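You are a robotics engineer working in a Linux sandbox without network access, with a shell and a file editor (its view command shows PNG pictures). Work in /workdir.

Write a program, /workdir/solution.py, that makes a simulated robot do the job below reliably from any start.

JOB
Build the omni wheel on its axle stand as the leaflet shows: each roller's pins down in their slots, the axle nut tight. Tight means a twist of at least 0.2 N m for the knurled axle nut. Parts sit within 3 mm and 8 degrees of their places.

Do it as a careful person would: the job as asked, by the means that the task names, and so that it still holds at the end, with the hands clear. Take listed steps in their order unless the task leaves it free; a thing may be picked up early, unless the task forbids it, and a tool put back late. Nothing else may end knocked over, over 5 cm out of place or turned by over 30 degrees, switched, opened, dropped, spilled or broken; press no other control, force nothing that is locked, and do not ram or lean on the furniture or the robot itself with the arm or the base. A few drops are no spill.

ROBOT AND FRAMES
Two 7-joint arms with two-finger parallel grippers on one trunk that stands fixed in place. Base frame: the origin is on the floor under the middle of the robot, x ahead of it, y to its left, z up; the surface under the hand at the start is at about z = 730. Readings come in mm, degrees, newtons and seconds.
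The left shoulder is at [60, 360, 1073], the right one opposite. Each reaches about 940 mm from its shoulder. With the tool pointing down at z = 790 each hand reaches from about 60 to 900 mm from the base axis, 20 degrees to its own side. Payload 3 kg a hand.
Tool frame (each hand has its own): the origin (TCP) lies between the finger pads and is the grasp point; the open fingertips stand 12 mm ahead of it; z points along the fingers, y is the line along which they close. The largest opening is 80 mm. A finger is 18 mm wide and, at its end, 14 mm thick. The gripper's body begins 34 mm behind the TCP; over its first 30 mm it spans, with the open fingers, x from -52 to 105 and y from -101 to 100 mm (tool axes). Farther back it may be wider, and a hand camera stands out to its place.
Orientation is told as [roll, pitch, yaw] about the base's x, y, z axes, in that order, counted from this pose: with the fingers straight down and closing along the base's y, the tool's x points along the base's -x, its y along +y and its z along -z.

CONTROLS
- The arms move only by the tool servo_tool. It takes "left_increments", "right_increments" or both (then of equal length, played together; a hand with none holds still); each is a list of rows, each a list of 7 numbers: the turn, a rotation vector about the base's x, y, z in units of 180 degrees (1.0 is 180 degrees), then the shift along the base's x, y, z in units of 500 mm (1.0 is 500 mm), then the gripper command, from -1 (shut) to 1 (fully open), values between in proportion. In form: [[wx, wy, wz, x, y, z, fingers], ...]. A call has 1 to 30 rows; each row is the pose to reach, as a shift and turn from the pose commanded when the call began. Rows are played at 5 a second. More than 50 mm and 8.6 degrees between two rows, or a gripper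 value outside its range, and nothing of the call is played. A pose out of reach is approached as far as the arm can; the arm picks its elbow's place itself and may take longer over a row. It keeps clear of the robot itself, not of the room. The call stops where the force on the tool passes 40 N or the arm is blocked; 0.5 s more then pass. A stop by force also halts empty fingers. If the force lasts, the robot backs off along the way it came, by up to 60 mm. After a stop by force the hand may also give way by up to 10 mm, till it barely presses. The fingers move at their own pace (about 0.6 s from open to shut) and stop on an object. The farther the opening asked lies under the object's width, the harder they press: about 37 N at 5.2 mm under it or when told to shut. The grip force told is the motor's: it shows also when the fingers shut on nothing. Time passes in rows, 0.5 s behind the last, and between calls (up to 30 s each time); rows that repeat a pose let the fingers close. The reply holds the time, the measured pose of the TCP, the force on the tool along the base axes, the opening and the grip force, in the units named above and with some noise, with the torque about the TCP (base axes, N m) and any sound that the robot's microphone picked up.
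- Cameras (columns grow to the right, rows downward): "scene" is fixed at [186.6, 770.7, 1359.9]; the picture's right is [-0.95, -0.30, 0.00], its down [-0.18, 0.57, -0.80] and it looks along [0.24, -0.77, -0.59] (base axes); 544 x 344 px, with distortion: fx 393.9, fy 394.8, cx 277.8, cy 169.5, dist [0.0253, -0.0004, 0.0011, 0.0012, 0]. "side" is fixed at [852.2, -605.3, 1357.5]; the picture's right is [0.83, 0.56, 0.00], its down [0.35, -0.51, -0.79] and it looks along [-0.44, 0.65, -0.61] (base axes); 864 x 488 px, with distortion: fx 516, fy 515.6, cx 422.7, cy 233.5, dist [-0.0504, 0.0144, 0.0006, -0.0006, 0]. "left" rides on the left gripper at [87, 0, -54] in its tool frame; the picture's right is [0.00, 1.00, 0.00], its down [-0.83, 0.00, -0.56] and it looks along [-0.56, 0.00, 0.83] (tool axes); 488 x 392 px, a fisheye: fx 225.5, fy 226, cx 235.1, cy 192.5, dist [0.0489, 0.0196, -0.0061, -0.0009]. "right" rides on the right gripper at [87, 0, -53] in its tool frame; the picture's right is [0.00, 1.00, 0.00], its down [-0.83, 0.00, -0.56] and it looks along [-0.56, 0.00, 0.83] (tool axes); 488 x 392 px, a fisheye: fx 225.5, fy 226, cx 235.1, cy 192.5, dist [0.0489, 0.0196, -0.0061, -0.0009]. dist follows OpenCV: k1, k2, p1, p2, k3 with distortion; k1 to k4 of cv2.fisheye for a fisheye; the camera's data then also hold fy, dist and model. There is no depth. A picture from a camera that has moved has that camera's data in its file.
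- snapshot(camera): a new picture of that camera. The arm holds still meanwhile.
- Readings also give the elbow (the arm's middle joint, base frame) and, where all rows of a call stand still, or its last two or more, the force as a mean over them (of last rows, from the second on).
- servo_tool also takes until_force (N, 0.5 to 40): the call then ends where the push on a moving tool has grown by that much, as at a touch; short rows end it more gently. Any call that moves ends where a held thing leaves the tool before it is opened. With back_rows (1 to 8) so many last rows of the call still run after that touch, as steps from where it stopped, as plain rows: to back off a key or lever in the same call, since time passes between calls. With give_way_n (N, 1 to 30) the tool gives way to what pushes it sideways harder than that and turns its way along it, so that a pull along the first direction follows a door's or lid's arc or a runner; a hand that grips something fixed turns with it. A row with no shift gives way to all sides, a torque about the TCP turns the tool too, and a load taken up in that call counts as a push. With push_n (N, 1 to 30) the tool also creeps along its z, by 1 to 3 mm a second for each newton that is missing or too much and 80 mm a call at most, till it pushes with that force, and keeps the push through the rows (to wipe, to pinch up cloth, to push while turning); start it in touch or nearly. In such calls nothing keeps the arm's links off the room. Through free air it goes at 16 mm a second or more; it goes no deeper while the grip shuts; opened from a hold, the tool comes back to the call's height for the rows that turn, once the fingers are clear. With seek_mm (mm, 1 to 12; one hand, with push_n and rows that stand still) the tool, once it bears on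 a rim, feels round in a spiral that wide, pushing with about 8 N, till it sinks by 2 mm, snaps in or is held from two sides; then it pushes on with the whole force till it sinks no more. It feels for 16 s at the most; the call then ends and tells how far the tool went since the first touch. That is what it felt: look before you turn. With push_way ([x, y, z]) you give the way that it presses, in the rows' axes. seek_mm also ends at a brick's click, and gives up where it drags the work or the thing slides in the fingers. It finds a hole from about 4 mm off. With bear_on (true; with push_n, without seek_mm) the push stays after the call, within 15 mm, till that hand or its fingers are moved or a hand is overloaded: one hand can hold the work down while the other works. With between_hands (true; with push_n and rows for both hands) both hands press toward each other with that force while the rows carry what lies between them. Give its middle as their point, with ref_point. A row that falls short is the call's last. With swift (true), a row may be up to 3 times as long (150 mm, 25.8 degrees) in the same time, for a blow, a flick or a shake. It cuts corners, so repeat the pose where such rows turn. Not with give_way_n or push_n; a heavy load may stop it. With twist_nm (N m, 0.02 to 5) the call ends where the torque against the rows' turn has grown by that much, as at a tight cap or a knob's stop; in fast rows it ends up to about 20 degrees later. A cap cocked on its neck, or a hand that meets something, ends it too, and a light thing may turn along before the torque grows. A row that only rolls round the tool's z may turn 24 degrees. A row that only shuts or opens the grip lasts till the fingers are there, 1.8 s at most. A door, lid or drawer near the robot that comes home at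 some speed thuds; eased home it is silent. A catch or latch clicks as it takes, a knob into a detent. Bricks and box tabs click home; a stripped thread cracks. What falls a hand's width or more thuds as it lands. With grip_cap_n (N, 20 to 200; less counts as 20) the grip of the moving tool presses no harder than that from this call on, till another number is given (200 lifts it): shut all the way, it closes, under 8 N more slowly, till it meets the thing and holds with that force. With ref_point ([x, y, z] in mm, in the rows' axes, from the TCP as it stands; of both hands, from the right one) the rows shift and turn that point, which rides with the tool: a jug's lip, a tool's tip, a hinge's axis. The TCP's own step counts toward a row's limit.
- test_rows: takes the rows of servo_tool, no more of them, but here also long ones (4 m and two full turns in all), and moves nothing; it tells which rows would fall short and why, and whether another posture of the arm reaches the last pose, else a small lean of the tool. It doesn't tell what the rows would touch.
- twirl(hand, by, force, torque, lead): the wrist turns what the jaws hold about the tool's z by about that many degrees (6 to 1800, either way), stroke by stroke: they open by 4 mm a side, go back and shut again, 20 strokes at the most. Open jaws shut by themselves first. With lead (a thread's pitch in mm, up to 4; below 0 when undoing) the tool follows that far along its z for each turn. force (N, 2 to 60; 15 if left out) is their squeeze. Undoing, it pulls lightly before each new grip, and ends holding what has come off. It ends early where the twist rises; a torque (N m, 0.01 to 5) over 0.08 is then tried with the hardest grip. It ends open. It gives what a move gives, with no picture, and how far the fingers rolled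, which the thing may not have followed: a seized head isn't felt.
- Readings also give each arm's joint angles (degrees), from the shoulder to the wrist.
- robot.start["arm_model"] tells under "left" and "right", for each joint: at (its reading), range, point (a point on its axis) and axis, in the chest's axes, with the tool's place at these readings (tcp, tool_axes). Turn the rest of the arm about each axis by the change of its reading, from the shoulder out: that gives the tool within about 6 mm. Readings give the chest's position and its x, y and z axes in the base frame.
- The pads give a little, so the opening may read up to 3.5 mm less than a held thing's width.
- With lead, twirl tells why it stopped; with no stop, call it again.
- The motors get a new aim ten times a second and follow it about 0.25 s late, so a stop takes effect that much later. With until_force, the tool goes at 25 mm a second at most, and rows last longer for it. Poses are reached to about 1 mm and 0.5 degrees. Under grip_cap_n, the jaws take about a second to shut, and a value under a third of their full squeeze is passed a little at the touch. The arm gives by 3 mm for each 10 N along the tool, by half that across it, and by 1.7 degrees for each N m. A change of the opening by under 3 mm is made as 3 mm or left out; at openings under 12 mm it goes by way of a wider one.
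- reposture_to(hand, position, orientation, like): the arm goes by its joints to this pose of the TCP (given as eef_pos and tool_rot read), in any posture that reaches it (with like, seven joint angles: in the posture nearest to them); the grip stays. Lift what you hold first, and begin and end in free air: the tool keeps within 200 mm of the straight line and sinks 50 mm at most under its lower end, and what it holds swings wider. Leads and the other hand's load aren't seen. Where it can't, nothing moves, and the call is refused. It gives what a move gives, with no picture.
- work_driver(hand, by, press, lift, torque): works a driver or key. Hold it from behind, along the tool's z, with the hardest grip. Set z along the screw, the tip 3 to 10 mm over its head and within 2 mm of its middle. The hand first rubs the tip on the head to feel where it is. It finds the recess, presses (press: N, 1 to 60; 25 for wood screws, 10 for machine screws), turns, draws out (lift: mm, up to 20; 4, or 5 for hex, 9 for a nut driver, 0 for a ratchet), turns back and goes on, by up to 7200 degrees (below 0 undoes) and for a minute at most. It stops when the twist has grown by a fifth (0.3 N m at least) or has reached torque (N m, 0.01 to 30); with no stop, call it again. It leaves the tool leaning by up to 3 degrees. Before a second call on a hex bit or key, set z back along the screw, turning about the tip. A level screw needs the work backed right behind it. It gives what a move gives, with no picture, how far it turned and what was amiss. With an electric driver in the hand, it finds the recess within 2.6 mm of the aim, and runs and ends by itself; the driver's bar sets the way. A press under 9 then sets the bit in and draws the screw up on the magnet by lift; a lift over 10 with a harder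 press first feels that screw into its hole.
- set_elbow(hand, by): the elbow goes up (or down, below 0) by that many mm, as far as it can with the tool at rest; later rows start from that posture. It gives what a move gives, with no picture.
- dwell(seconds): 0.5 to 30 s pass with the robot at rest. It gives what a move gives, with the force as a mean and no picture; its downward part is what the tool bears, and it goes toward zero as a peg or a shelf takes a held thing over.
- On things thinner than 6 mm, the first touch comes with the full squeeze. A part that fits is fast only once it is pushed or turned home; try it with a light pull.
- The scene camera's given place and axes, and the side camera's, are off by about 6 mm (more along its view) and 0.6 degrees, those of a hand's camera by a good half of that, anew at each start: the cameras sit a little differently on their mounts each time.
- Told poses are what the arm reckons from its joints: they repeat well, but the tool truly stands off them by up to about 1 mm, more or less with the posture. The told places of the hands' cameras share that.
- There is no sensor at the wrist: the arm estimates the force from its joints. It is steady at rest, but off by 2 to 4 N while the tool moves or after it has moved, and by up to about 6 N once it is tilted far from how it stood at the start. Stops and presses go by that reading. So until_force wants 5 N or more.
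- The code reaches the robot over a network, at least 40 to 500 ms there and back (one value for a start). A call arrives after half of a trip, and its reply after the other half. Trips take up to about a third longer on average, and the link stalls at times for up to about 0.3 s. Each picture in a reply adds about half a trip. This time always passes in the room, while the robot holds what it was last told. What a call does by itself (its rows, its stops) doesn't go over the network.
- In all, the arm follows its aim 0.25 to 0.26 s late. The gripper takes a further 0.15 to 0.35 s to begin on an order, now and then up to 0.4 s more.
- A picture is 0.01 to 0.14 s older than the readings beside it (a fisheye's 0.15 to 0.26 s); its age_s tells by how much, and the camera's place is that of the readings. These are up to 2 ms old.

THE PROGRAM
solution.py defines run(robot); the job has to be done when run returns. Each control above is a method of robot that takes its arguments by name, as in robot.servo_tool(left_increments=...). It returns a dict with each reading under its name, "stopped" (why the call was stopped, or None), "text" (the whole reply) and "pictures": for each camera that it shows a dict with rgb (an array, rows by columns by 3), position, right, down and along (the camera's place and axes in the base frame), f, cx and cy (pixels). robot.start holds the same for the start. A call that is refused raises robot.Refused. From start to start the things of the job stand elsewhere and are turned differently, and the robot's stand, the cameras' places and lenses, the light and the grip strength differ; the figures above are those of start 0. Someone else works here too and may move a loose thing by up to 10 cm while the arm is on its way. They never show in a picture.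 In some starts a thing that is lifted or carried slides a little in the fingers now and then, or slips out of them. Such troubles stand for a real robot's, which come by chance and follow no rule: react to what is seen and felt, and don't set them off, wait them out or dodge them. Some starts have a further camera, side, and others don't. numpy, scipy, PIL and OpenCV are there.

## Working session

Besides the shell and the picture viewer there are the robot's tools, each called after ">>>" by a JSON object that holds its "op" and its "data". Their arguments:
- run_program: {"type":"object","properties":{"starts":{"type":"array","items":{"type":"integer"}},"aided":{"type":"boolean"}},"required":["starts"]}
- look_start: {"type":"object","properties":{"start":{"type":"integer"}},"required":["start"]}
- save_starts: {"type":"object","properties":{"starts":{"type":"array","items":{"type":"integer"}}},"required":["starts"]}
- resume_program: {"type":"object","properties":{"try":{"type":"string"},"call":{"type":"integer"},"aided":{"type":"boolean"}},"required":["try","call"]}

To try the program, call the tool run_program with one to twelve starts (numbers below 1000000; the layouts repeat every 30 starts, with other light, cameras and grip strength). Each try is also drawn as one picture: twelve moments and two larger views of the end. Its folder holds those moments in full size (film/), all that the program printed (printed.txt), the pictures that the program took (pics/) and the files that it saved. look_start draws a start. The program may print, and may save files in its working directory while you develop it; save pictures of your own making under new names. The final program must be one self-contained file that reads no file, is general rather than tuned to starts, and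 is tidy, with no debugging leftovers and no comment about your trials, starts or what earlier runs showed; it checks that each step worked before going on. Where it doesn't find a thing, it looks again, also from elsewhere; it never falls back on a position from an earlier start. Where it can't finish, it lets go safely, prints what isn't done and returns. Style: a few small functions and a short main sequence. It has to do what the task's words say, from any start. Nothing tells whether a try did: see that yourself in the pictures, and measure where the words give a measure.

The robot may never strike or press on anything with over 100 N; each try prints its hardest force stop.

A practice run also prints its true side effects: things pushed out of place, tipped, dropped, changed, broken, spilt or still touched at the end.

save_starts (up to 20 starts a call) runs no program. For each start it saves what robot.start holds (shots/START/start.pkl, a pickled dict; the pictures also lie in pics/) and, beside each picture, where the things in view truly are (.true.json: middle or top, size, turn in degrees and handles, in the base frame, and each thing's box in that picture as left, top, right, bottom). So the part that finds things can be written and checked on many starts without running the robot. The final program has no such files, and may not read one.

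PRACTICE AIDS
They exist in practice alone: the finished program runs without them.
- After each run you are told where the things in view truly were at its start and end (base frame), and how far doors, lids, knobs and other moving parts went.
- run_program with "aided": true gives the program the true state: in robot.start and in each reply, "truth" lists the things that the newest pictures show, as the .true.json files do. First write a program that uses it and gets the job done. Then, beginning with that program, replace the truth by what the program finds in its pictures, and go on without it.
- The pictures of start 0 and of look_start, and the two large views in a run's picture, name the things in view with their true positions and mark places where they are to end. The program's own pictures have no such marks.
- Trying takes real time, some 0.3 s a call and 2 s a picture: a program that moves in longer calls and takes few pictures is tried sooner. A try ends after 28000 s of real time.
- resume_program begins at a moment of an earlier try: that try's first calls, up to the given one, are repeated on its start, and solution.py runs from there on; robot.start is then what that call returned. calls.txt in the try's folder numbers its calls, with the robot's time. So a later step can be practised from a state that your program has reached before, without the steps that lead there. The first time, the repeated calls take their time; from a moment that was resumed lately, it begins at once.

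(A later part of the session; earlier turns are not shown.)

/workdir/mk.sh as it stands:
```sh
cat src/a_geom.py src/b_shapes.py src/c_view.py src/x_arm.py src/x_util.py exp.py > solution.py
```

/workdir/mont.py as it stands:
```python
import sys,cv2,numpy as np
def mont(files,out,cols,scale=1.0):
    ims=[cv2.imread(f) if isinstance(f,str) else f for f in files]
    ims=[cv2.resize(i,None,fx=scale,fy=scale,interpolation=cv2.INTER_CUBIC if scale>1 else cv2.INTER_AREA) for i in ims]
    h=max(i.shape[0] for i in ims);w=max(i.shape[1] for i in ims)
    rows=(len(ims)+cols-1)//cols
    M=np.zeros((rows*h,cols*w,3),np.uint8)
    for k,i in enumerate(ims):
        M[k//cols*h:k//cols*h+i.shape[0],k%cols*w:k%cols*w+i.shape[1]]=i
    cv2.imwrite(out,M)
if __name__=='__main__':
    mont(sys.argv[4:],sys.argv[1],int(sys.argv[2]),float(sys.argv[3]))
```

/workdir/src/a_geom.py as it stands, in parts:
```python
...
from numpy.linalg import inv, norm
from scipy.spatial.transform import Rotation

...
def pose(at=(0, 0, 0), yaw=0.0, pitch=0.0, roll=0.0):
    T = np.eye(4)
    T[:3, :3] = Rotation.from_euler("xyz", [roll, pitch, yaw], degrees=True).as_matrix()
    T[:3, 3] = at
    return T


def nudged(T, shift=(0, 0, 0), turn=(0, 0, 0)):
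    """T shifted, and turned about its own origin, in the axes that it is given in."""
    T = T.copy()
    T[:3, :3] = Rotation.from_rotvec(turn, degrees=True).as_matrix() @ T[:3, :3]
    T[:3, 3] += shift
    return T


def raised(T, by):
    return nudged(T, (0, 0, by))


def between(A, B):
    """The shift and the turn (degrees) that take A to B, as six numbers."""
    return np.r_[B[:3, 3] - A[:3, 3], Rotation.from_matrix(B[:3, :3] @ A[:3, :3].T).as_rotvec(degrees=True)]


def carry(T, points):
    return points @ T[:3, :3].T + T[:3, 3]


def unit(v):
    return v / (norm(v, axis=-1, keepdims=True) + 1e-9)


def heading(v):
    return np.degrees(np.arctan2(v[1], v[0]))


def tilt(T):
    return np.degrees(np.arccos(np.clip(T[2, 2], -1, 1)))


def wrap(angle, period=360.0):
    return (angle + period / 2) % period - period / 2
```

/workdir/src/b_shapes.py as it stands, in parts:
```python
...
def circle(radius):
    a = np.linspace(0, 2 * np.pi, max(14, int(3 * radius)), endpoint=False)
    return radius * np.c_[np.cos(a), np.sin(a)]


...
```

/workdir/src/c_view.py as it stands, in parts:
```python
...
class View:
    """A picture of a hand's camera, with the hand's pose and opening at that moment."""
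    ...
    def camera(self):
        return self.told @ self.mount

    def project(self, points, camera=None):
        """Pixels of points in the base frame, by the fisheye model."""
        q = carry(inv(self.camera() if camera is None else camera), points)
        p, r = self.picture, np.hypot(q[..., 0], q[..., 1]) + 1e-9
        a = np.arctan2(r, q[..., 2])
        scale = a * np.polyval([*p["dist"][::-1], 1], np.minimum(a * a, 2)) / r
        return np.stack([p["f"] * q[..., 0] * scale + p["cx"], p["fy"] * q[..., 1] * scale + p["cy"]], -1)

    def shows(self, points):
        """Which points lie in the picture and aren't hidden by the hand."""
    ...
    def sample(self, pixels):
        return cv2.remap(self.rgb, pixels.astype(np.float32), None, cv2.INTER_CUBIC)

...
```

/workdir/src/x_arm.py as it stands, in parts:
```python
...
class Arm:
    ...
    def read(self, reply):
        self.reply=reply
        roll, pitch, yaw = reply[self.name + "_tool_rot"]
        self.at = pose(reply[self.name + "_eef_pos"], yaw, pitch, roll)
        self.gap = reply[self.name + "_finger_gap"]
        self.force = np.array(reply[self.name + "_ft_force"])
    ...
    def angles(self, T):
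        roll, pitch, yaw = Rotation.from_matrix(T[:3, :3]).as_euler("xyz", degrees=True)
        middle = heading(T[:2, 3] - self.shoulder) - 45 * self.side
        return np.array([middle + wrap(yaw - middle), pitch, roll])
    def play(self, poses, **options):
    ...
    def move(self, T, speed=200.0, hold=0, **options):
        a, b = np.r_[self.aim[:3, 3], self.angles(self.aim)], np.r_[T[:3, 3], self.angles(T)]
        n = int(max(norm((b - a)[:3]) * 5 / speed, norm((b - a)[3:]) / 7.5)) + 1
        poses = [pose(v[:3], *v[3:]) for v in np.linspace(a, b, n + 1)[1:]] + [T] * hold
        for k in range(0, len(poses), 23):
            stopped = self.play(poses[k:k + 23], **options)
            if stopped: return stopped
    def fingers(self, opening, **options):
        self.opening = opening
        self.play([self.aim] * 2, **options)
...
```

>>> {"op": "resume_program", "data": {"try": "014_start7", "call": 276, "aided": true}}

```text
start 7: the program ran to its end; ended at 527 s after 27 calls; force stops 0; side effects: none; picture: runs/015_start7/film.png
truly, at the start (base frame, mm): axle stand middle [493.0, 64.0, 785.0], turned -42.0 degrees; roller carrier middle [520.0, 220.0, 749.0], turned -162.0 degrees; double carrier middle [600.0, 418.0, 752.0], turned -122.0 degrees; spoked cover middle [647.0, 212.0, 750.0], turned -82.0 degrees; rubber roller middle [449.0, -31.0, 753.0], turned -92.0 degrees; rubber roller middle [447.0, -73.0, 753.0], turned -92.0 degrees; rubber roller middle [446.0, -115.0, 753.0], turned -92.0 degrees; rubber roller middle [445.0, -157.0, 753.0], turned -92.0 degrees; rubber roller middle [548.0, -34.0, 753.0], turned -92.0 degrees; rubber roller middle [547.0, -76.0, 753.0], turned -92.0 degrees; rubber roller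 middle [546.0, -118.0, 753.0], turned -92.0 degrees; rubber roller middle [545.0, -160.0, 753.0], turned -92.0 degrees; knurled axle nut middle [604.0, 122.0, 749.0], turned 25.0 degrees; omni wheel leaflet middle [822.0, 56.0, 863.0], turned -88.0 degrees; blue project board middle [527.0, 107.0, 743.0], turned -92.0 degrees
truly, at the end (base frame, mm): axle stand middle [490.0, 64.0, 785.0], turned -73.0 degrees; roller carrier middle [490.0, 64.0, 771.0], turned 106.0 degrees; double carrier middle [490.0, 64.0, 788.0], turned -164.0 degrees; spoked cover middle [490.0, 64.0, 807.0], turned -73.0 degrees; rubber roller middle [451.0, 53.0, 774.0], turned -164.0 degrees; rubber roller middle [478.0, 102.0, 774.0], turned -74.0 degrees; rubber roller middle [528.0, 75.0, 774.0], turned -163.0 degrees; rubber roller middle [500.0, 26.0, 774.0], turned -73.0 degrees; rubber roller middle [471.0, 30.0, 795.0], turned -119.0 degrees; rubber roller middle [455.0, 82.0, 795.0], turned -29.0 degrees; rubber roller middle [508.0, 98.0, 795.0], turned -119.0 degrees; rubber roller middle [524.0, 45.0, 795.0], turned -29.0 degrees; knurled axle nut middle [490.0, 64.0, 822.0], turned -31.0 degrees; blue project board middle [527.0, 107.0, 743.0], turned -92.0 degrees; omni wheel leaflet middle [822.0, 56.0, 863.0], turned -88.0 degrees
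truth', 'pictures']
   truth {'axle s': ([493.0, 64.0, 785.0], -42.0, 0), 'spoked': ([493.0, 64.0, 807.0], -41.0, 0), 'knurle': ([493.0, 64.0, 827.0], 21.0, 0)}
[493.20 63.40 836.90 | r0.8 p1.1 y180.0] err [-0.3  0.   0.9 -0.3 -0.4  0.3] F [ 0.6 -1.8 -0.4] Tz 0.0 gap 39.8 gf 0.2 t 406.6 !fingers rolled: 720.0  !strokes: 5 ['time_s: 406.6', 'fingers rolled: 720.0', 'strokes: 5'] ['stopped', 'text', 'time_s', 'chest position', 'chest axes', 'fingers rolled', 'strokes', 'truth', 'pictures']
   truth {'axle s': ([493.0, 64.0, 785.0], -42.0, 0), 'spoked': ([493.0, 64.0, 807.0], -41.0, 0), 'knurle': ([493.0, 64.0, 825.0], 15.0, 0)}
[493.20 63.90 833.50 | r0.8 p1.3 y178.8] err [ 0.   0.5  0.5 -0.  -0.2 -1.2] F [ 0.5 -2.   0.7] Tz -0.04 gap 38.7 gf 0.1 t 458.8 !fingers rolled: 720.0  !strokes: 5 ['time_s: 458.8', 'fingers rolled: 720.0', 'strokes: 5'] ['stopped', 'text', 'time_s', 'chest position', 'chest axes', 'fingers rolled', 'strokes', 'truth', 'pictures']
   truth {'axle s': ([493.0, 64.0, 785.0], -43.0, 0), 'spoked': ([493.0, 64.0, 807.0], -42.0, 0), 'knurle': ([493.0, 64.0, 822.0], 15.0, 0)}
[490.90 62.10 832.50 | r1.5 p1.3 y178.5] err [-2.3 -1.8  2.  -0.7  0.  -0.3] F [-0.2 -2.4  0.4] Tz -0.14 gap 38.9 gf 0.1 t 515.5 !fingers rolled: 720.0  !strokes: 5 ['time_s: 515.5', 'fingers rolled: 720.0', 'strokes: 5'] ['stopped', 'text', 'time_s', 'chest position', 'chest axes', 'fingers rolled', 'strokes', 'truth', 'pictures']
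   truth {'axle s': ([490.0, 63.0, 785.0], -56.0, 0), 'spoked': ([490.0, 63.0, 807.0], -56.0, 0), 'knurle': ([490.0, 63.0, 822.0], -13.0, 0)}
[490.70 62.50 830.30 | r1.2 p1.3 y175.8] err [-0.2  0.4 -0.2  0.3 -0.   0.3] F [-1.  -1.9  0.9] Tz 0.09 gap 24.6 gf 40.2 t 519.0
[490.70 62.60 830.40 | r1.0 p1.2 y173.1] err [-0.2  0.5 -0.1  0.5  0.   0.6] F [-0.2 -1.3  0.5] Tz 0.04 gap 24.5 gf 39.9 t 520.2
[490.90 63.10 830.40 | r1.0 p1.2 y169.8] err [ 0.   1.  -0.1  0.5  0.   0.3] F [-1.7  1.3  0.2] Tz -0.01 gap 24.5 gf 39.7 t 521.4
[491.00 62.90 830.40 | r1.1 p1.2 y166.8] err [ 0.1  0.8 -0.1  0.4  0.   0.3] F [-1.2 -1.  -0.1] Tz 0.02 gap 24.5 gf 40.2 t 522.5
[490.80 62.90 830.50 | r1.2 p1.5 y163.9] err [-0.1  0.8  0.   0.2 -0.3  0.4] F [1.1 0.1 0.8] Tz -0.01 gap 24.5 gf 40.1 t 523.7
[490.90 62.70 830.50 | r1.2 p1.2 y160.9] err [ 0.   0.6  0.   0.3 -0.   0.4] F [-0.1 -2.5  1.2] Tz 0.02 gap 24.5 gf 39.7 t 524.9
   truth {'axle s': ([490.0, 64.0, 785.0], -73.0, 0), 'spoked': ([490.0, 64.0, 807.0], -73.0, 0), 'knurle': ([490.0, 64.0, 822.0], -31.0, 0)}
```

```bash
cd /workdir && tail -16 runs/015_start7/calls.txt | tr '\n' ';'; head -5 runs/015_start7/printed.txt | cut -c1-200; cat > exp.py <<'EOF'
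def tt(robot):
    D={}
    for t in robot.snapshot(camera='left')['truth']:
        if t['name'] in('axle stand','knurled axle nut'): D[t['name'][:6]]=(t['centre'],t['yaw'],t['tilt'])
    print('   truth',D,'rel',wrap(D['knurle'][1]-D['axle s'][1]))
def main(robot):
    L=Arm(robot,'left');L.opening=36
    H=pose((490.7,63.5,831),-60)
    L.play([L.aim]*2)
    y=heading(L.aim[:3,0])
    L.play([pose(H[:3,3],v) for v in np.linspace(y,y-130,20)[1:]]);L.move(H)
    for push in (None,0,8,16,24,30):
        L.move(H,hold=1)
        if push is not None: L.fingers(0)
        if push: L.play([L.aim]*5,push_n=push)
        o=[]
        for k in range(7):
            L.play([nudged(L.aim,turn=(0,0,-2))]*3);o.append(f"{L.reply['left_torque'][2]}/{L.force[2]}/{between(L.aim,L.at)[5]:.1f}")
        print(push,' '.join(o),'z',L.at[2,3]);tt(robot)
        L.fingers(36);print('   open',L.reply['left_torque'][2],L.force,L.at[2,3])
EOF
sh mk.sh
```

```text
288 458.9 s snapshot;289 459.7 s servo_tool;290 515.5 s twirl;291 515.6 s snapshot;292 516.4 s servo_tool;293 517.8 s servo_tool;294 519.0 s servo_tool;295 520.2 s servo_tool;296 521.4 s servo_tool;297 522.5 s servo_tool;298 523.7 s servo_tool;299 524.9 s servo_tool;300 525.0 s snapshot;301 526.2 s servo_tool;302 527.1 s servo_tool;303 527.2 s snapshot;0 [494.30 63.80 839.10 | r-0.3 p-0.5 y-0.1] err [-0.3 -0.4  0.1  0.3 -0.  -0.1] F [ 0.6 -0.5  0.3] Tz 0.09 gap 25.0 gf 40.0 t 310.3
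1 [494.30 63.80 839.00 | r-0.3 p-0.5 y-0.0] err [-0.3 -0.4  1.   0.3 -0.   0. ] F [0.1 0.3 3. ] Tz 0.07 gap 25.0 gf 40.4 t 311.5
2 [494.40 63.80 839.00 | r-0.3 p-0.5 y-0.0] err [-0.2 -0.4  2.   0.3 -0.   0. ] F [-0.6  0.8  5.4] Tz 0.09 gap 25.0 gf 39.9 t 312.6
   truth {'axle s': ([493.0, 64.0, 785.0], -42.0, 0), 'spoked': ([493.0, 64.0, 807.0], -41.0, 0), 'knurle': ([493.0, 64.0, 830.0], 25.0, 0)}
[493.50 63.40 839.90 | r0.5 p0.7 y179.7] err [ -1.1  -0.8   2.9  -1.9   1.7 179.7] F [ 0.5 -1.   0.8] Tz -0.01 gap 39.0 gf 0.0 t 354.4 !fingers rolled: 720.0  !strokes: 5 ['time_s: 354.4', 'fingers ro
```

>>> {"op": "resume_program", "data": {"try": "015_start7", "call": 301, "aided": true}}

```text
start 7: the program ran to its end; ended at 608 s after 72 calls; force stops 0; side effects: om cover is still touched; picture: runs/016_start7/film.png
truly, at the start (base frame, mm): axle stand middle [493.0, 64.0, 785.0], turned -42.0 degrees; roller carrier middle [520.0, 220.0, 749.0], turned -162.0 degrees; double carrier middle [600.0, 418.0, 752.0], turned -122.0 degrees; spoked cover middle [647.0, 212.0, 750.0], turned -82.0 degrees; rubber roller middle [449.0, -31.0, 753.0], turned -92.0 degrees; rubber roller middle [447.0, -73.0, 753.0], turned -92.0 degrees; rubber roller middle [446.0, -115.0, 753.0], turned -92.0 degrees; rubber roller middle [445.0, -157.0, 753.0], turned -92.0 degrees; rubber roller middle [548.0, -34.0, 753.0], turned -92.0 degrees; rubber roller middle [547.0, -76.0, 753.0], turned -92.0 degrees; rubber roller middle [546.0, -118.0, 753.0], turned -92.0 degrees; rubber roller middle [545.0, -160.0, 753.0], turned -92.0 degrees; knurled axle nut middle [604.0, 122.0, 749.0], turned 25.0 degrees; omni wheel leaflet middle [822.0, 56.0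, 863.0], turned -88.0 degrees; blue project board middle [527.0, 107.0, 743.0], turned -92.0 degrees
truly, at the end (base frame, mm): axle stand middle [505.0, 57.0, 785.0], turned -100.0 degrees; roller carrier middle [505.0, 57.0, 771.0], turned 80.0 degrees; double carrier middle [505.0, 57.0, 788.0], turned 170.0 degrees; spoked cover middle [505.0, 57.0, 807.0], turned -99.0 degrees; rubber roller middle [466.0, 62.0, 774.0], turned 171.0 degrees; rubber roller middle [512.0, 95.0, 774.0], turned -99.0 degrees; rubber roller middle [498.0, 18.0, 774.0], turned -100.0 degrees; rubber roller middle [474.0, 33.0, 795.0], turned -145.0 degrees; rubber roller middle [483.0, 89.0, 795.0], turned -55.0 degrees; rubber roller middle [537.0, 80.0, 795.0], turned -144.0 degrees; rubber roller middle [528.0, 25.0, 795.0], turned -55.0 degrees; knurled axle nut middle [505.0, 57.0, 822.0], turned -56.0 degrees; blue project board middle [527.0, 107.0, 743.0], turned -92.0 degrees; omni wheel leaflet middle [822.0, 56.0, 863.0], turned -88.0 degrees
 2.0 degrees)
8 0.03/0.1/1.9 0.04/-0.6/4.0 0.01/-0.3/0.0 -0.03/0.1/2.5 -0.08/-0.4/4.0 -0.07/-0.4/6.0 -0.08/1.1/7.4 z 844.3
   truth {'axle s': ([505.0, 56.0, 785.0], -102.0, 0), 'knurle': ([505.0, 56.0, 822.0], -60.0, 0)} rel 42.0
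   open -0.08 [-0.2  1.5  1.2] 844.3
   STOP None [533.50 95.60 844.30 | r-6.4 p-1.0 y72.1] err [ 42.8  32.1  13.3  -7.9  -2.1 131.9] F [-0.2  1.6  1.2] Tz -0.09 gap 36.0 gf 0.1 t 568.8 !left hand out of reach, approached as far as the arm can: row 1 (row 1: joint 7 at its end (1 is at the shoulder); short by 3.0 mm and 7.0 degrees)
   STOP None [535.10 95.90 827.40 | r-6.4 p-1.0 y72.1] err [  1.6   0.3 -16.9   0.    0.    0. ] F [ 1.8 -0.1  1.1] Tz 0.08 gap 0.0 gf 31.1 t 571.9
16 0.08/-0.5/1.6 0.08/-0.5/3.6 0.13/-1.0/5.1 0.04/-0.3/6.3 0.04/-0.2/8.3 0.03/0.0/10.3 0.01/0.0/12.2 z 829.9
   truth {'axle s': ([505.0, 56.0, 785.0], -102.0, 0), 'knurle': ([505.0, 56.0, 822.0], -60.0, 0)} rel 42.0
   open 0.03 [-0.7 -0.4  0.1] 829.9
   STOP None [533.50 96.20 829.90 | r-8.2 p-2.1 y70.4] err [ 42.8  32.7  -1.1 -10.   -3.5 130. ] F [-0.7 -0.4  0. ] Tz 0.03 gap 36.0 gf 0.1 t 581.9 !left hand out of reach, approached as far as the arm can: row 1 (row 1: joint 7 at its end (1 is at the shoulder); short by 3.0 mm and 7.0 degrees)
   STOP None [535.50 95.50 820.20 | r-8.1 p-1.9 y70.1] err [ 2.  -0.7 -9.7 -0.2  0.2 -0.3] F [-6.7  6.3 21.9] Tz -0.07 gap 0.0 gf 31.2 t 584.8
24 0.08/19.8/1.3 0.07/20.0/3.2 0.04/20.5/5.3 0.05/20.4/7.3 0.06/20.3/9.3 0.05/20.2/11.3 0.04/20.1/13.3 z 820.5
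   truth {'axle s': ([505.0, 55.0, 785.0], -103.0, 0), 'knurle': ([505.0, 55.0, 822.0], -61.0, 0)} rel 42.0
   open -0.05 [ 3.7 -0.9  5.6] 823.8
   STOP None [537.50 94.30 823.70 | r-9.1 p-2.2 y69.5] err [ 46.8  30.8  -7.3 -11.1  -3.7 129. ] F [ 2.9 -0.7  5.7] Tz -0.05 gap 35.4 gf 0.1 t 596.0 !left hand out of reach, approached as far as the arm can: row 1 (row 1: joint 7 at its end (1 is at the shoulder); short by 9.0 mm and 8.0 degrees)
   STOP None [535.80 94.70 821.10 | r-9.1 p-2.2 y69.5] err [-1.7  0.4 -2.6  0.   0.   0. ] F [-0.5  0.3  0.2] Tz 0.02 gap 0.0 gf 27.8 t 598.3 !left hand out of reach, approached as far as the arm can: row 1 (row 1: joint 7 at its end (1 is at the shoulder); short by 0.0 mm and 0.0 degrees)
30 0.02/0.2/2.0 0.01/0.0/4.0 0.01/0.2/6.0 0.01/0.3/8.0 0.0/0.2/10.0 0.02/0.2/12.0 0.0/0.2/14.0 z 821.1
   truth {'axle s': ([505.0, 56.0, 785.0], -101.0, 0), 'knurle': ([505.0, 56.0, 822.0], -58.0, 0)} rel 43.0
   open -0.02 [ 5.2 -1.3  5.1] 823.7
```

```bash
cd /workdir && python3 - <<'EOF'
import pickle
d=pickle.load(open('shots/0/start.pkl','rb'))
for s in ('left','right'):
    m=d['arm_model'][s]; print(m if s=='left' else '')
EOF
cat > exp.py <<'EOF'
def tt(robot):
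    D={}
    for t in robot.snapshot(camera='left')['truth']:
        if t['name'] in('axle stand','knurled axle nut'): D[t['name'][:6]]=(t['centre'],t['yaw'])
    print('   truth',D,'rel',wrap(D['knurle'][1]-D['axle s'][1]));return D
def main(robot):
    L=Arm(robot,'left');L.opening=40
    for push in (None,0,8,16,24,30):
        H=pose((*tt(robot)['knurle'][0][:2],832.5),-60)
        L.move(H,hold=1)
        if push is not None: L.fingers(0)
        if push: L.move(raised(L.aim,-.3*push),10)
        o=[]
        for k in range(7):
            L.play([nudged(L.aim,turn=(0,0,-2))]*3);o.append(f"{L.reply['left_torque'][2]}/{L.force[2]:.0f}/{between(L.aim,L.at)[5]:.1f}")
        print(push,' '.join(o),'z',L.at[2,3])
        L.fingers(40);print('   open',L.reply['left_torque'][2],L.force,L.at[2,3])
    tt(robot)
    r=robot.test_rows(left_increments=[[0,0,0,.9,0,0,0]]);print({k:v for k,v in r.items() if k!='truth'})
    r=robot.test_rows(left_increments=[[0,0,0,.1,0,0,0]]);print({k:v for k,v in r.items() if k!='truth'})
EOF
sh mk.sh
```

```text
{'at': [12.31, 9.54, 7.84, 108.12, -1.46, 62.43, 20.73], 'range': [[-164.0, 164.0], [-99.0, 99.0], [-164.0, 164.0], [6.0, 174.0], [-164.0, 164.0], [-33.0, 179.0], [-209.0, 119.0]], 'point': [[60.0, 360.0, 0.0], [60.0, 360.0, 0.0], [111.2, 348.8, 311.6], [187.5, 320.7, 298.1], [542.4, 188.7, 193.5], [542.4, 188.7, 193.5], [624.7, 157.5, 86.5]], 'axis': [[0.0, 0.0, -1.0], [0.2132, 0.977, 0.0], [-0.1619, 0.0353, -0.9862], [0.3426, 0.9392, -0.0226], [-0.8292, 0.3137, 0.4627], [0.3538, 0.9353, 0.0], [-0.0002, 0.0, 1.0]], 'slides': [False, False, False, False, False, False, False], 'tcp': [624.7, 157.5, -13.5], 'tool_axes': [[-1.0, -0.0002, -0.0002], [-0.0002, 1.0, 0.0], [0.0002, 0.0, -1.0]]}
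```

>>> {"op": "resume_program", "data": {"try": "015_start7", "call": 301, "aided": true}}

```text
start 7: the program ran to its end; ended at 610 s after 72 calls; force stops 0; side effects: none; picture: runs/017_start7/film.png
truly, at the start (base frame, mm): axle stand middle [493.0, 64.0, 785.0], turned -42.0 degrees; roller carrier middle [520.0, 220.0, 749.0], turned -162.0 degrees; double carrier middle [600.0, 418.0, 752.0], turned -122.0 degrees; spoked cover middle [647.0, 212.0, 750.0], turned -82.0 degrees; rubber roller middle [449.0, -31.0, 753.0], turned -92.0 degrees; rubber roller middle [447.0, -73.0, 753.0], turned -92.0 degrees; rubber roller middle [446.0, -115.0, 753.0], turned -92.0 degrees; rubber roller middle [445.0, -157.0, 753.0], turned -92.0 degrees; rubber roller middle [548.0, -34.0, 753.0], turned -92.0 degrees; rubber roller middle [547.0, -76.0, 753.0], turned -92.0 degrees; rubber roller middle [546.0, -118.0, 753.0], turned -92.0 degrees; rubber roller middle [545.0, -160.0, 753.0], turned -92.0 degrees; knurled axle nut middle [604.0, 122.0, 749.0], turned 25.0 degrees; omni wheel leaflet middle [822.0, 56.0, 863.0], turned -88.0 degrees; blue project board middle [527.0, 107.0, 743.0], turned -92.0 degrees
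truly, at the end (base frame, mm): axle stand middle [491.0, 64.0, 785.0], turned -77.0 degrees; roller carrier middle [491.0, 64.0, 771.0], turned 101.0 degrees; double carrier middle [491.0, 64.0, 788.0], turned -169.0 degrees; spoked cover middle [491.0, 64.0, 807.0], turned -78.0 degrees; rubber roller middle [452.0, 57.0, 774.0], turned -169.0 degrees; rubber roller middle [483.0, 103.0, 774.0], turned -79.0 degrees; rubber roller middle [499.0, 26.0, 774.0], turned -79.0 degrees; rubber roller middle [469.0, 32.0, 795.0], turned -124.0 degrees; rubber roller middle [458.0, 86.0, 795.0], turned -34.0 degrees; rubber roller middle [512.0, 97.0, 795.0], turned -124.0 degrees; rubber roller middle [524.0, 43.0, 795.0], turned -34.0 degrees; knurled axle nut middle [491.0, 64.0, 822.0], turned -40.0 degrees; blue project board middle [528.0, 107.0, 743.0], turned -92.0 degrees; omni wheel leaflet middle [822.0, 56.0, 863.0], turned -88.0 degrees
   truth {'axle s': ([490.0, 64.0, 785.0], -73.0), 'knurle': ([490.0, 64.0, 822.0], -31.0)} rel 42.0
None 0.08/1/-0.1 0.06/1/-0.0 0.07/1/-0.3 0.08/0/-0.2 0.02/1/-0.1 -0.06/1/0.0 -0.09/3/-0.3 z 832.7
   open -0.09 [ 0.8 -0.5  2.7] 832.8
   truth {'axle s': ([490.0, 64.0, 785.0], -73.0), 'knurle': ([490.0, 64.0, 822.0], -31.0)} rel 42.0
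0 0.02/1/0.1 0.08/1/0.3 0.1/1/-0.1 0.13/1/-0.0 0.09/0/-0.0 0.11/0/0.2 0.06/1/-0.0 z 832.3
   open 0.02 [ 1.  -2.1  0.7] 832.3
   truth {'axle s': ([490.0, 64.0, 785.0], -76.0), 'knurle': ([490.0, 64.0, 822.0], -35.0)} rel 41.0
8 0.19/4/0.1 0.16/4/0.4 0.15/4/0.2 0.12/4/0.1 0.11/4/0.1 0.1/4/0.1 0.04/4/0.0 z 831.9
   open -0.04 [ 0.4  0.1 -0.6] 831.9
   truth {'axle s': ([490.0, 64.0, 785.0], -76.0), 'knurle': ([490.0, 64.0, 822.0], -36.0)} rel 40.0
16 0.22/11/0.1 0.21/11/0.4 0.17/11/0.1 0.15/9/0.3 0.21/10/0.1 0.24/10/0.3 0.13/10/0.1 z 831.2
   open 0.07 [-0.6  0.4  1.9] 831.1
   truth {'axle s': ([490.0, 64.0, 785.0], -76.0), 'knurle': ([490.0, 64.0, 822.0], -38.0)} rel 38.0
24 0.23/19/0.2 0.31/16/0.2 0.23/16/0.5 0.17/16/0.3 0.03/15/-0.0 -0.02/14/0.2 0.02/13/-0.1 z 830.2
   open -0.05 [-0.6 -0.7  2.1] 830.2
   truth {'axle s': ([490.0, 64.0, 785.0], -77.0), 'knurle': ([490.0, 64.0, 822.0], -39.0)} rel 38.0
   STOP None [490.60 63.30 831.90 | r0.2 p0.1 y-60.0] err [ 0.6 -0.7  8.4  0.2 -0.1 -0. ] F [-5.3  3.5 20. ] Tz 0.21 gap 24.6 gf 40.0 t 598.7
30 0.35/20/0.1 0.36/18/0.0 0.36/18/0.1 0.3/15/0.1 0.29/14/0.3 0.28/15/0.1 0.29/13/0.1 z 829.2
   open 0.07 [ 0.8 -0.2  0.1] 829.2
   truth {'axle s': ([491.0, 64.0, 785.0], -77.0), 'knurle': ([491.0, 64.0, 822.0], -40.0)} rel 37.0
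{'stopped': None, 'text': 'left hand would fall short: row 1 (row 1: the arm is stretched; short by 130.0 mm and 0.0 degrees; no clear posture reaches the last pose from here)', 'left hand would fall short': 'row 1 (row 1: the arm is stretched; short by 130.0 mm and 0.0 degrees; no clear posture reaches the last pose from here)', 'pictures': {}}
{'stopped': None, 'text': 'every row is in reach', 'every row is in reach': '', 'pictures': {}}
```

```bash
cd /workdir && cat > exp.py <<'EOF'
def tt(robot):
    D={}
    for t in robot.snapshot(camera='left')['truth']:
        if t['name'] in('axle stand','knurled axle nut'): D[t['name'][:6]]=(t['centre'],t['yaw'])
    print('   truth',D['axle s'],'rel',wrap(D['knurle'][1]-D['axle s'][1]));return D
def main(robot):
    L=Arm(robot,'left');L.opening=40
    for cap in (None,22,200):
        o=[]
        for tw in (.1,.15,.2,.25,.3,.4,.5):
            H=pose((*tt(robot)['knurle'][0][:2],831),-30)
            L.move(H,hold=1)
            if cap: L.fingers(0,grip_cap_n=cap);L.play([L.aim]*3)
            r=robot.servo_tool(left_increments=[[0,0,-k/180*1.5,0,0,0,L.opening/40-1] for k in range(1,21)],twist_nm=tw);L.read(r);L.aim=L.at
            print(cap,tw,str(r['stopped'])[:18],'turned',between(H,L.at)[5].round(1),L.reply['left_torque'][2],L.gap,L.reply['left_grasp_force'],end='')
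            if cap: L.fingers(40)
    H=pose((*tt(robot)['knurle'][0][:2],831),-30)
    for tq in (.2,.3,.5):
        L.move(H,hold=1)
        r=robot.twirl(hand='left',by=120,lead=1.25,torque=tq,force=60);L.read(r);L.aim=L.at;print([l for l in r['text'].split('\n') if not l.startswith(('left_','right_','chest'))],end='')
        H=pose((*tt(robot)['knurle'][0][:2],831),-30)
    L.move(H,hold=1);L.fingers(0);print(L.force)
    for k in range(3): L.move(raised(L.aim,3),10,hold=3);print('lift',L.force,between(L.aim,L.at)[2].round(1))
    tt(robot)
    L.move(H,10,hold=2);print(L.force)
    for k in range(3): L.move(nudged(L.aim,(0,3,0)),10,hold=0);print('drag',L.force,between(L.aim,L.at)[1].round(1))
    L.move(raised(L.aim,20),20);L.move(nudged(L.aim,(0,200,0)),80);L.move(raised(L.aim,-20),20);L.fingers(40);L.move(raised(L.aim,50))
EOF
sh mk.sh
```

```text
(no output)
```

>>> {"op": "resume_program", "data": {"try": "015_start7", "call": 301, "aided": true}}

```text
start 7: the program ran to its end; ended at 779 s after 131 calls; force stops 0; side effects: none; picture: runs/018_start7/film.png
truly, at the start (base frame, mm): axle stand middle [493.0, 64.0, 785.0], turned -42.0 degrees; roller carrier middle [520.0, 220.0, 749.0], turned -162.0 degrees; double carrier middle [600.0, 418.0, 752.0], turned -122.0 degrees; spoked cover middle [647.0, 212.0, 750.0], turned -82.0 degrees; rubber roller middle [449.0, -31.0, 753.0], turned -92.0 degrees; rubber roller middle [447.0, -73.0, 753.0], turned -92.0 degrees; rubber roller middle [446.0, -115.0, 753.0], turned -92.0 degrees; rubber roller middle [445.0, -157.0, 753.0], turned -92.0 degrees; rubber roller middle [548.0, -34.0, 753.0], turned -92.0 degrees; rubber roller middle [547.0, -76.0, 753.0], turned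 -92.0 degrees; rubber roller middle [546.0, -118.0, 753.0], turned -92.0 degrees; rubber roller middle [545.0, -160.0, 753.0], turned -92.0 degrees; knurled axle nut middle [604.0, 122.0, 749.0], turned 25.0 degrees; omni wheel leaflet middle [822.0, 56.0, 863.0], turned -88.0 degrees; blue project board middle [527.0, 107.0, 743.0], turned -92.0 degrees
truly, at the end (base frame, mm): axle stand middle [489.0, 283.0, 785.0], turned -138.0 degrees; roller carrier middle [489.0, 283.0, 771.0], turned 41.0 degrees; double carrier middle [489.0, 283.0, 788.0], turned 130.0 degrees; spoked cover middle [489.0, 283.0, 807.0], turned -139.0 degrees; rubber roller middle [464.0, 313.0, 774.0], turned 131.0 degrees; rubber roller middle [519.0, 308.0, 774.0], turned -139.0 degrees; rubber roller middle [515.0, 253.0, 774.0], turned 130.0 degrees; rubber roller middle [459.0, 257.0, 774.0], turned -140.0 degrees; rubber roller middle [450.0, 286.0, 795.0], turned 175.0 degrees; rubber roller middle [492.0, 322.0, 795.0], turned -95.0 degrees; rubber roller middle [528.0, 280.0, 795.0], turned 175.0 degrees; rubber roller middle [486.0, 244.0, 795.0], turned -95.0 degrees; knurled axle nut middle [489.0, 283.0, 822.0], turned -102.0 degrees; blue project board middle [528.0, 107.0, 743.0], turned -92.0 degrees; servo horn pack middle [570.0, 570.0, 738.0], turned -12.0 degrees; omni wheel leaflet middle [822.0, 56.0, 863.0], turned -88.0 degrees
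5 0.1   truth ([490.0, 64.0, 785.0], -73.0) rel 42.0
None 0.15 None turned -29.6 0.03 40.5 0.0   truth ([490.0, 64.0, 785.0], -73.0) rel 42.0
None 0.2 None turned -30.3 0.04 40.5 0.1   truth ([490.0, 64.0, 785.0], -73.0) rel 42.0
None 0.25 None turned -30.0 0.0 40.5 0.1   truth ([490.0, 64.0, 785.0], -73.0) rel 42.0
None 0.3 None turned -30.1 -0.03 40.5 0.0   truth ([490.0, 64.0, 785.0], -73.0) rel 42.0
None 0.4 None turned -29.9 0.01 40.5 0.1   truth ([490.0, 64.0, 785.0], -73.0) rel 42.0
None 0.5 None turned -29.9 0.1 40.5 0.1   truth ([490.0, 64.0, 785.0], -73.0) rel 42.0
22 0.1 stopped in row 2 ( turned -0.8 -0.02 25.3 18.9   truth ([490.0, 64.0, 785.0], -73.0) rel 42.0
22 0.15 stopped in row 16  turned -21.4 -0.05 24.6 19.2   truth ([489.0, 66.0, 785.0], -76.0) rel 41.0
22 0.2 stopped in row 16  turned -21.3 -0.07 24.8 18.9   truth ([489.0, 66.0, 785.0], -77.0) rel 42.0
22 0.25 None turned -29.6 0.07 25.1 19.9   truth ([489.0, 66.0, 785.0], -77.0) rel 40.0
22 0.3 stopped in row 18  turned -25.6 0.04 24.6 19.6   truth ([489.0, 65.0, 785.0], -78.0) rel 40.0
22 0.4 None turned -29.3 0.32 24.8 19.7   truth ([489.0, 66.0, 785.0], -80.0) rel 39.0
22 0.5 None turned -30.3 0.14 24.8 19.5   truth ([489.0, 66.0, 785.0], -82.0) rel 39.0
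200 0.1 stopped in row 3 ( turned -2.6 -0.11 24.5 40.0   truth ([489.0, 67.0, 785.0], -85.0) rel 39.0
200 0.15 stopped in row 2 ( turned -0.6 -0.12 24.5 40.2   truth ([489.0, 67.0, 785.0], -85.0) rel 39.0
200 0.2 stopped in row 3 ( turned -0.7 -0.06 24.5 39.8   truth ([489.0, 67.0, 785.0], -85.0) rel 39.0
200 0.25 stopped in row 3 ( turned -2.0 -0.09 24.5 40.0   truth ([489.0, 68.0, 785.0], -86.0) rel 39.0
200 0.3 stopped in row 12  turned -16.0 -0.12 24.5 40.0   truth ([489.0, 67.0, 785.0], -98.0) rel 39.0
200 0.4 None turned -29.4 0.1 24.5 39.9   truth ([489.0, 68.0, 785.0], -109.0) rel 37.0
200 0.5 None turned -29.8 0.26 24.6 40.7   truth ([489.0, 69.0, 785.0], -137.0) rel 36.0
['time_s: 728.9', 'fingers rolled: 120.0', 'strokes: 3']   truth ([490.0, 70.0, 785.0], 93.0) rel 36.0
['time_s: 742.4', 'fingers rolled: 120.0', 'strokes: 2']   truth ([489.0, 71.0, 785.0], -18.0) rel 36.0
['time_s: 754.2', 'fingers rolled: 120.0', 'strokes: 2']   truth ([489.0, 72.0, 785.0], -137.0) rel 35.0
[-1.5 -2.4 -1.3]
lift [ 0.3 -0.9 -9.5] -3.1
lift [ -0.1  -0.9 -11. ] -3.2
lift [  0.2  -1.8 -11.5] 0.0
   truth ([489.0, 73.0, 794.0], -138.0) rel 36.0
[ 0.2 -0.7 -9.4]
drag [ 0.6 -0.5 -9.2] 0.5
drag [ 0.  -1.2 -9.4] 0.4
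drag [-0.1 -1.2 -9.3] 0.7
```

```bash
cd /workdir && cut -c1-250 runs/018_start7/printed.txt | head -16
```

```text
   truth ([490.0, 64.0, 785.0], -73.0) rel 42.0
None 0.1 None turned -30.4 0.0 40.5 0.1   truth ([490.0, 64.0, 785.0], -73.0) rel 42.0
None 0.15 None turned -29.6 0.03 40.5 0.0   truth ([490.0, 64.0, 785.0], -73.0) rel 42.0
None 0.2 None turned -30.3 0.04 40.5 0.1   truth ([490.0, 64.0, 785.0], -73.0) rel 42.0
None 0.25 None turned -30.0 0.0 40.5 0.1   truth ([490.0, 64.0, 785.0], -73.0) rel 42.0
None 0.3 None turned -30.1 -0.03 40.5 0.0   truth ([490.0, 64.0, 785.0], -73.0) rel 42.0
None 0.4 None turned -29.9 0.01 40.5 0.1   truth ([490.0, 64.0, 785.0], -73.0) rel 42.0
None 0.5 None turned -29.9 0.1 40.5 0.1   truth ([490.0, 64.0, 785.0], -73.0) rel 42.0
22 0.1 stopped in row 2 ( turned -0.8 -0.02 25.3 18.9   truth ([490.0, 64.0, 785.0], -73.0) rel 42.0
22 0.15 stopped in row 16  turned -21.4 -0.05 24.6 19.2   truth ([489.0, 66.0, 785.0], -76.0) rel 41.0
22 0.2 stopped in row 16  turned -21.3 -0.07 24.8 18.9   truth ([489.0, 66.0, 785.0], -77.0) rel 42.0
22 0.25 None turned -29.6 0.07 25.1 19.9   truth ([489.0, 66.0, 785.0], -77.0) rel 40.0
22 0.3 stopped in row 18  turned -25.6 0.04 24.6 19.6   truth ([489.0, 65.0, 785.0], -78.0) rel 40.0
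22 0.4 None turned -29.3 0.32 24.8 19.7   truth ([489.0, 66.0, 785.0], -80.0) rel 39.0
22 0.5 None turned -30.3 0.14 24.8 19.5   truth ([489.0, 66.0, 785.0], -82.0) rel 39.0
200 0.1 stopped in row 3 ( turned -2.6 -0.11 24.5 40.0   truth ([489.0, 67.0, 785.0], -85.0) rel 39.0
```

```bash
cd /workdir && cat > lib.py <<'EOF'
import glob,json,pickle,os
for f in sorted(glob.glob('/workdir/src/[a-w]_*.py')): exec(compile(open(f).read(),f,'exec'))
def S(T):
    e=Rotation.from_matrix(T[:3,:3]).as_euler('xyz',degrees=True)
    return f"[{T[0,3]:.1f} {T[1,3]:.1f} {T[2,3]:.1f} | r{e[0]:.1f} p{e[1]:.1f} y{e[2]:.1f}]"
def SA(T):
    return f"[{T[0,3]:.1f} {T[1,3]:.1f} {T[2,3]:.1f} | tilt {tilt(T):.1f} head {heading(T[:3,2]):.1f}]"
def start_views(s):
    d=pickle.load(open(f'/workdir/shots/{s}/start.pkl','rb'))
    vs=[View(d['pictures'][n],pose(d[n+'_eef_pos']),80,np.eye(4)) for n in ('left','right')]
    D={}
    for f in glob.glob(f'/workdir/shots/{s}/pics/*.true.json'):
        for t in json.load(open(f))['things']: D.setdefault(t['name'],{})[tuple(t.get('centre',[0]))]=t
    return vs,{k:list(v.values()) for k,v in D.items()}
EOF
cat > t1.py <<'EOF'
from lib import *
C={}
for s in range(30):
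    vs,W=start_views(s)
    for n,z,r in (('roller carrier',756,13),('double carrier',763,13),('spoked cover',757,10),('knurled axle nut',None,7),('axle stand',754,30),('rubber roller',756,3),('blue project board',742,140)):
        for t in W.get(n,[]):
            P=np.c_[circle(r)+t['centre'][:2],np.full(len(circle(r)),z or t['centre'][2]+4)]
            for v in vs:
                if v.shows(P).all() and norm(P[0,:2]-v.camera()[:2,3])<300:
                    c=np.median(v.sample(v.project(P)[None])[0],0);l=np.log(c+8)
                    C.setdefault(n,[]).append((l[0]-l[1],l[2]-l[1],c.mean()))
    if 'omni wheel leaflet' in W:
        t=W['omni wheel leaflet'][0];L=inv(pose(t['centre'],t['yaw']+90))
        print(s,{n[:6]:int(-96-carry(L,np.array(W[n][0]['centre']))[0]) for n in ('roller carrier','double carrier','spoked cover','knurled axle nut','axle stand') if -96-carry(L,np.array(W[n][0]['centre']))[0]<125},end=' ')
print()
for n,c in C.items(): print(n,len(c),np.percentile(c,[0,10,50,90,100],axis=0).T.round(2).tolist())
EOF
python3 t1.py
```

```text
0 {'spoked': 119} 1 {'spoked': 123} 2 {'spoked': 87, 'knurle': 58} 3 {'spoked': 121} 4 {} 5 {'knurle': 112} 6 {} 7 {'double': 113, 'spoked': 73, 'knurle': 119} 8 {'spoked': 98} 10 {'spoked': 112} 11 {'spoked': 112, 'axle s': 89} 12 {'knurle': 88} 16 {} 17 {'knurle': 83} 18 {'double': 107} 19 {'spoked': 94} 20 {'double': 93, 'spoked': 109, 'knurle': 112} 21 {'knurle': 68} 22 {'spoked': 116} 23 {'double': 103, 'spoked': 124} 24 {'roller': 99, 'spoked': 85} 25 {'knurle': 123} 26 {'spoked': 123} 27 {'knurle': 89, 'axle s': 123} 28 {'spoked': 122} 
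roller carrier 15 [[-1.0, -0.9, -0.77, -0.68, -0.53], [-0.05, -0.03, -0.0, 0.05, 0.07], [51.51, 58.6, 83.14, 102.16, 107.63]]
spoked cover 26 [[0.03, 0.12, 0.18, 0.25, 0.39], [-1.44, -1.16, -0.93, -0.8, -0.72], [67.19, 74.02, 108.91, 150.11, 162.62]]
knurled axle nut 27 [[0.01, 0.84, 1.05, 1.2, 1.43], [-0.35, -0.24, -0.15, -0.07, 0.18], [20.79, 31.64, 59.67, 104.38, 117.53]]
rubber roller 189 [[-0.22, -0.09, -0.01, 0.06, 0.15], [-0.12, -0.04, 0.02, 0.08, 0.14], [25.96, 36.57, 49.85, 63.69, 78.97]]
double carrier 25 [[-0.11, -0.04, 0.02, 0.04, 0.08], [-0.13, -0.1, -0.05, -0.02, 0.01], [116.01, 131.98, 165.0, 204.4, 232.77]]
blue project board 5 [[-0.18, -0.17, -0.09, -0.06, -0.06], [0.05, 0.05, 0.09, 0.12, 0.12], [66.76, 70.29, 94.24, 111.83, 116.97]]
axle stand 18 [[-0.13, -0.06, -0.01, 0.01, 0.03], [-0.06, -0.05, -0.01, 0.03, 0.03], [76.16, 78.71, 92.03, 195.05, 235.1]]
```

```bash
cd /workdir && cat > src/d_search.py <<'EOF'
# ---------------------------------------------------------------- finding things

def flattened(views, points):
    """The pictures laid onto a level grid of points: log colours, and edge directions as doubled angles."""
    colours, edges, total = 0, 0, 1e-3
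    for view in views:
        flat = np.log(np.maximum(view.sample(view.project(points)), 0) + 8)
        slopes = cv2.Sobel(flat, -1, 0, 1) + 1j * cv2.Sobel(flat, -1, 1, 0)
        doubled = (slopes ** 2).sum(-1)
        weight = view.shows(points) * unit(view.camera()[:3, 3] - points)[..., 2] ** 3
        colours = colours + weight[..., None] * flat
        edges = edges + weight * doubled / (abs(doubled) + 0.3)
        total = total + weight
    return colours / total[..., None], edges / total


def outline_scores(edges, outline, yaws, cell):
    """How well the outline lies on the edges at each grid point, and at which of the yaws."""
    size, scores = int(norm(outline, axis=1).max() / cell) + 3, []
    for yaw in yaws:
        corners = outline @ pose(yaw=yaw)[:2, :2].T / cell + size
        kernel = np.zeros((2 * size + 1,) * 2, complex)
        for a, b in zip(corners, np.roll(corners, 1, 0)):
            n = int(3 * norm(b - a)) + 1
            np.add.at(kernel, tuple(np.linspace(a, b, n).round().astype(int).T), -complex(*(b - a)) ** 2 / norm(b - a) / n)
        kernel = ndimage.gaussian_filter(kernel / abs(kernel).sum(), 0.6)
        scores.append(cv2.filter2D(edges.real, -1, kernel.real) + cv2.filter2D(edges.imag, -1, kernel.imag))
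    return np.max(scores, 0), np.array(yaws)[np.argmax(scores, 0)]


def level(middle, half, cell, z):
    x, y = np.meshgrid(*(np.arange(m - h, m + h, cell) for m, h in zip(middle, half)), indexing="ij")
    return np.stack([x, y, np.full(x.shape, z)], -1)


EOF
sed -i 's/^from scipy.spatial.transform import Rotation/from scipy import ndimage\nfrom scipy.spatial.transform import Rotation/' src/a_geom.py
cat > t2.py <<'EOF'
from lib import *
from mont import mont
import sys,time
ims=[]
for s in eval(sys.argv[1]):
    vs,W=start_views(s);t=time.time()
    P=level((500,40),(400,600),2,753);c,e=flattened(vs,P);print(time.time()-t)
    ims+=[np.clip((np.exp(c)-8)*1.4,0,255).astype(np.uint8)[::-1,::-1,::-1],cv2.cvtColor(np.dstack([np.angle(e)/np.pi*90%180,np.full(e.shape,255),abs(e)*255]).astype(np.uint8),cv2.COLOR_HSV2BGR)[::-1,::-1]]
mont(ims[::2]+ims[1::2],'v/a.jpg',3)
EOF
python3 t2.py "[0,14,19]"
```

```text
0.21127986907958984
0.162139892578125
0.14366793632507324
```

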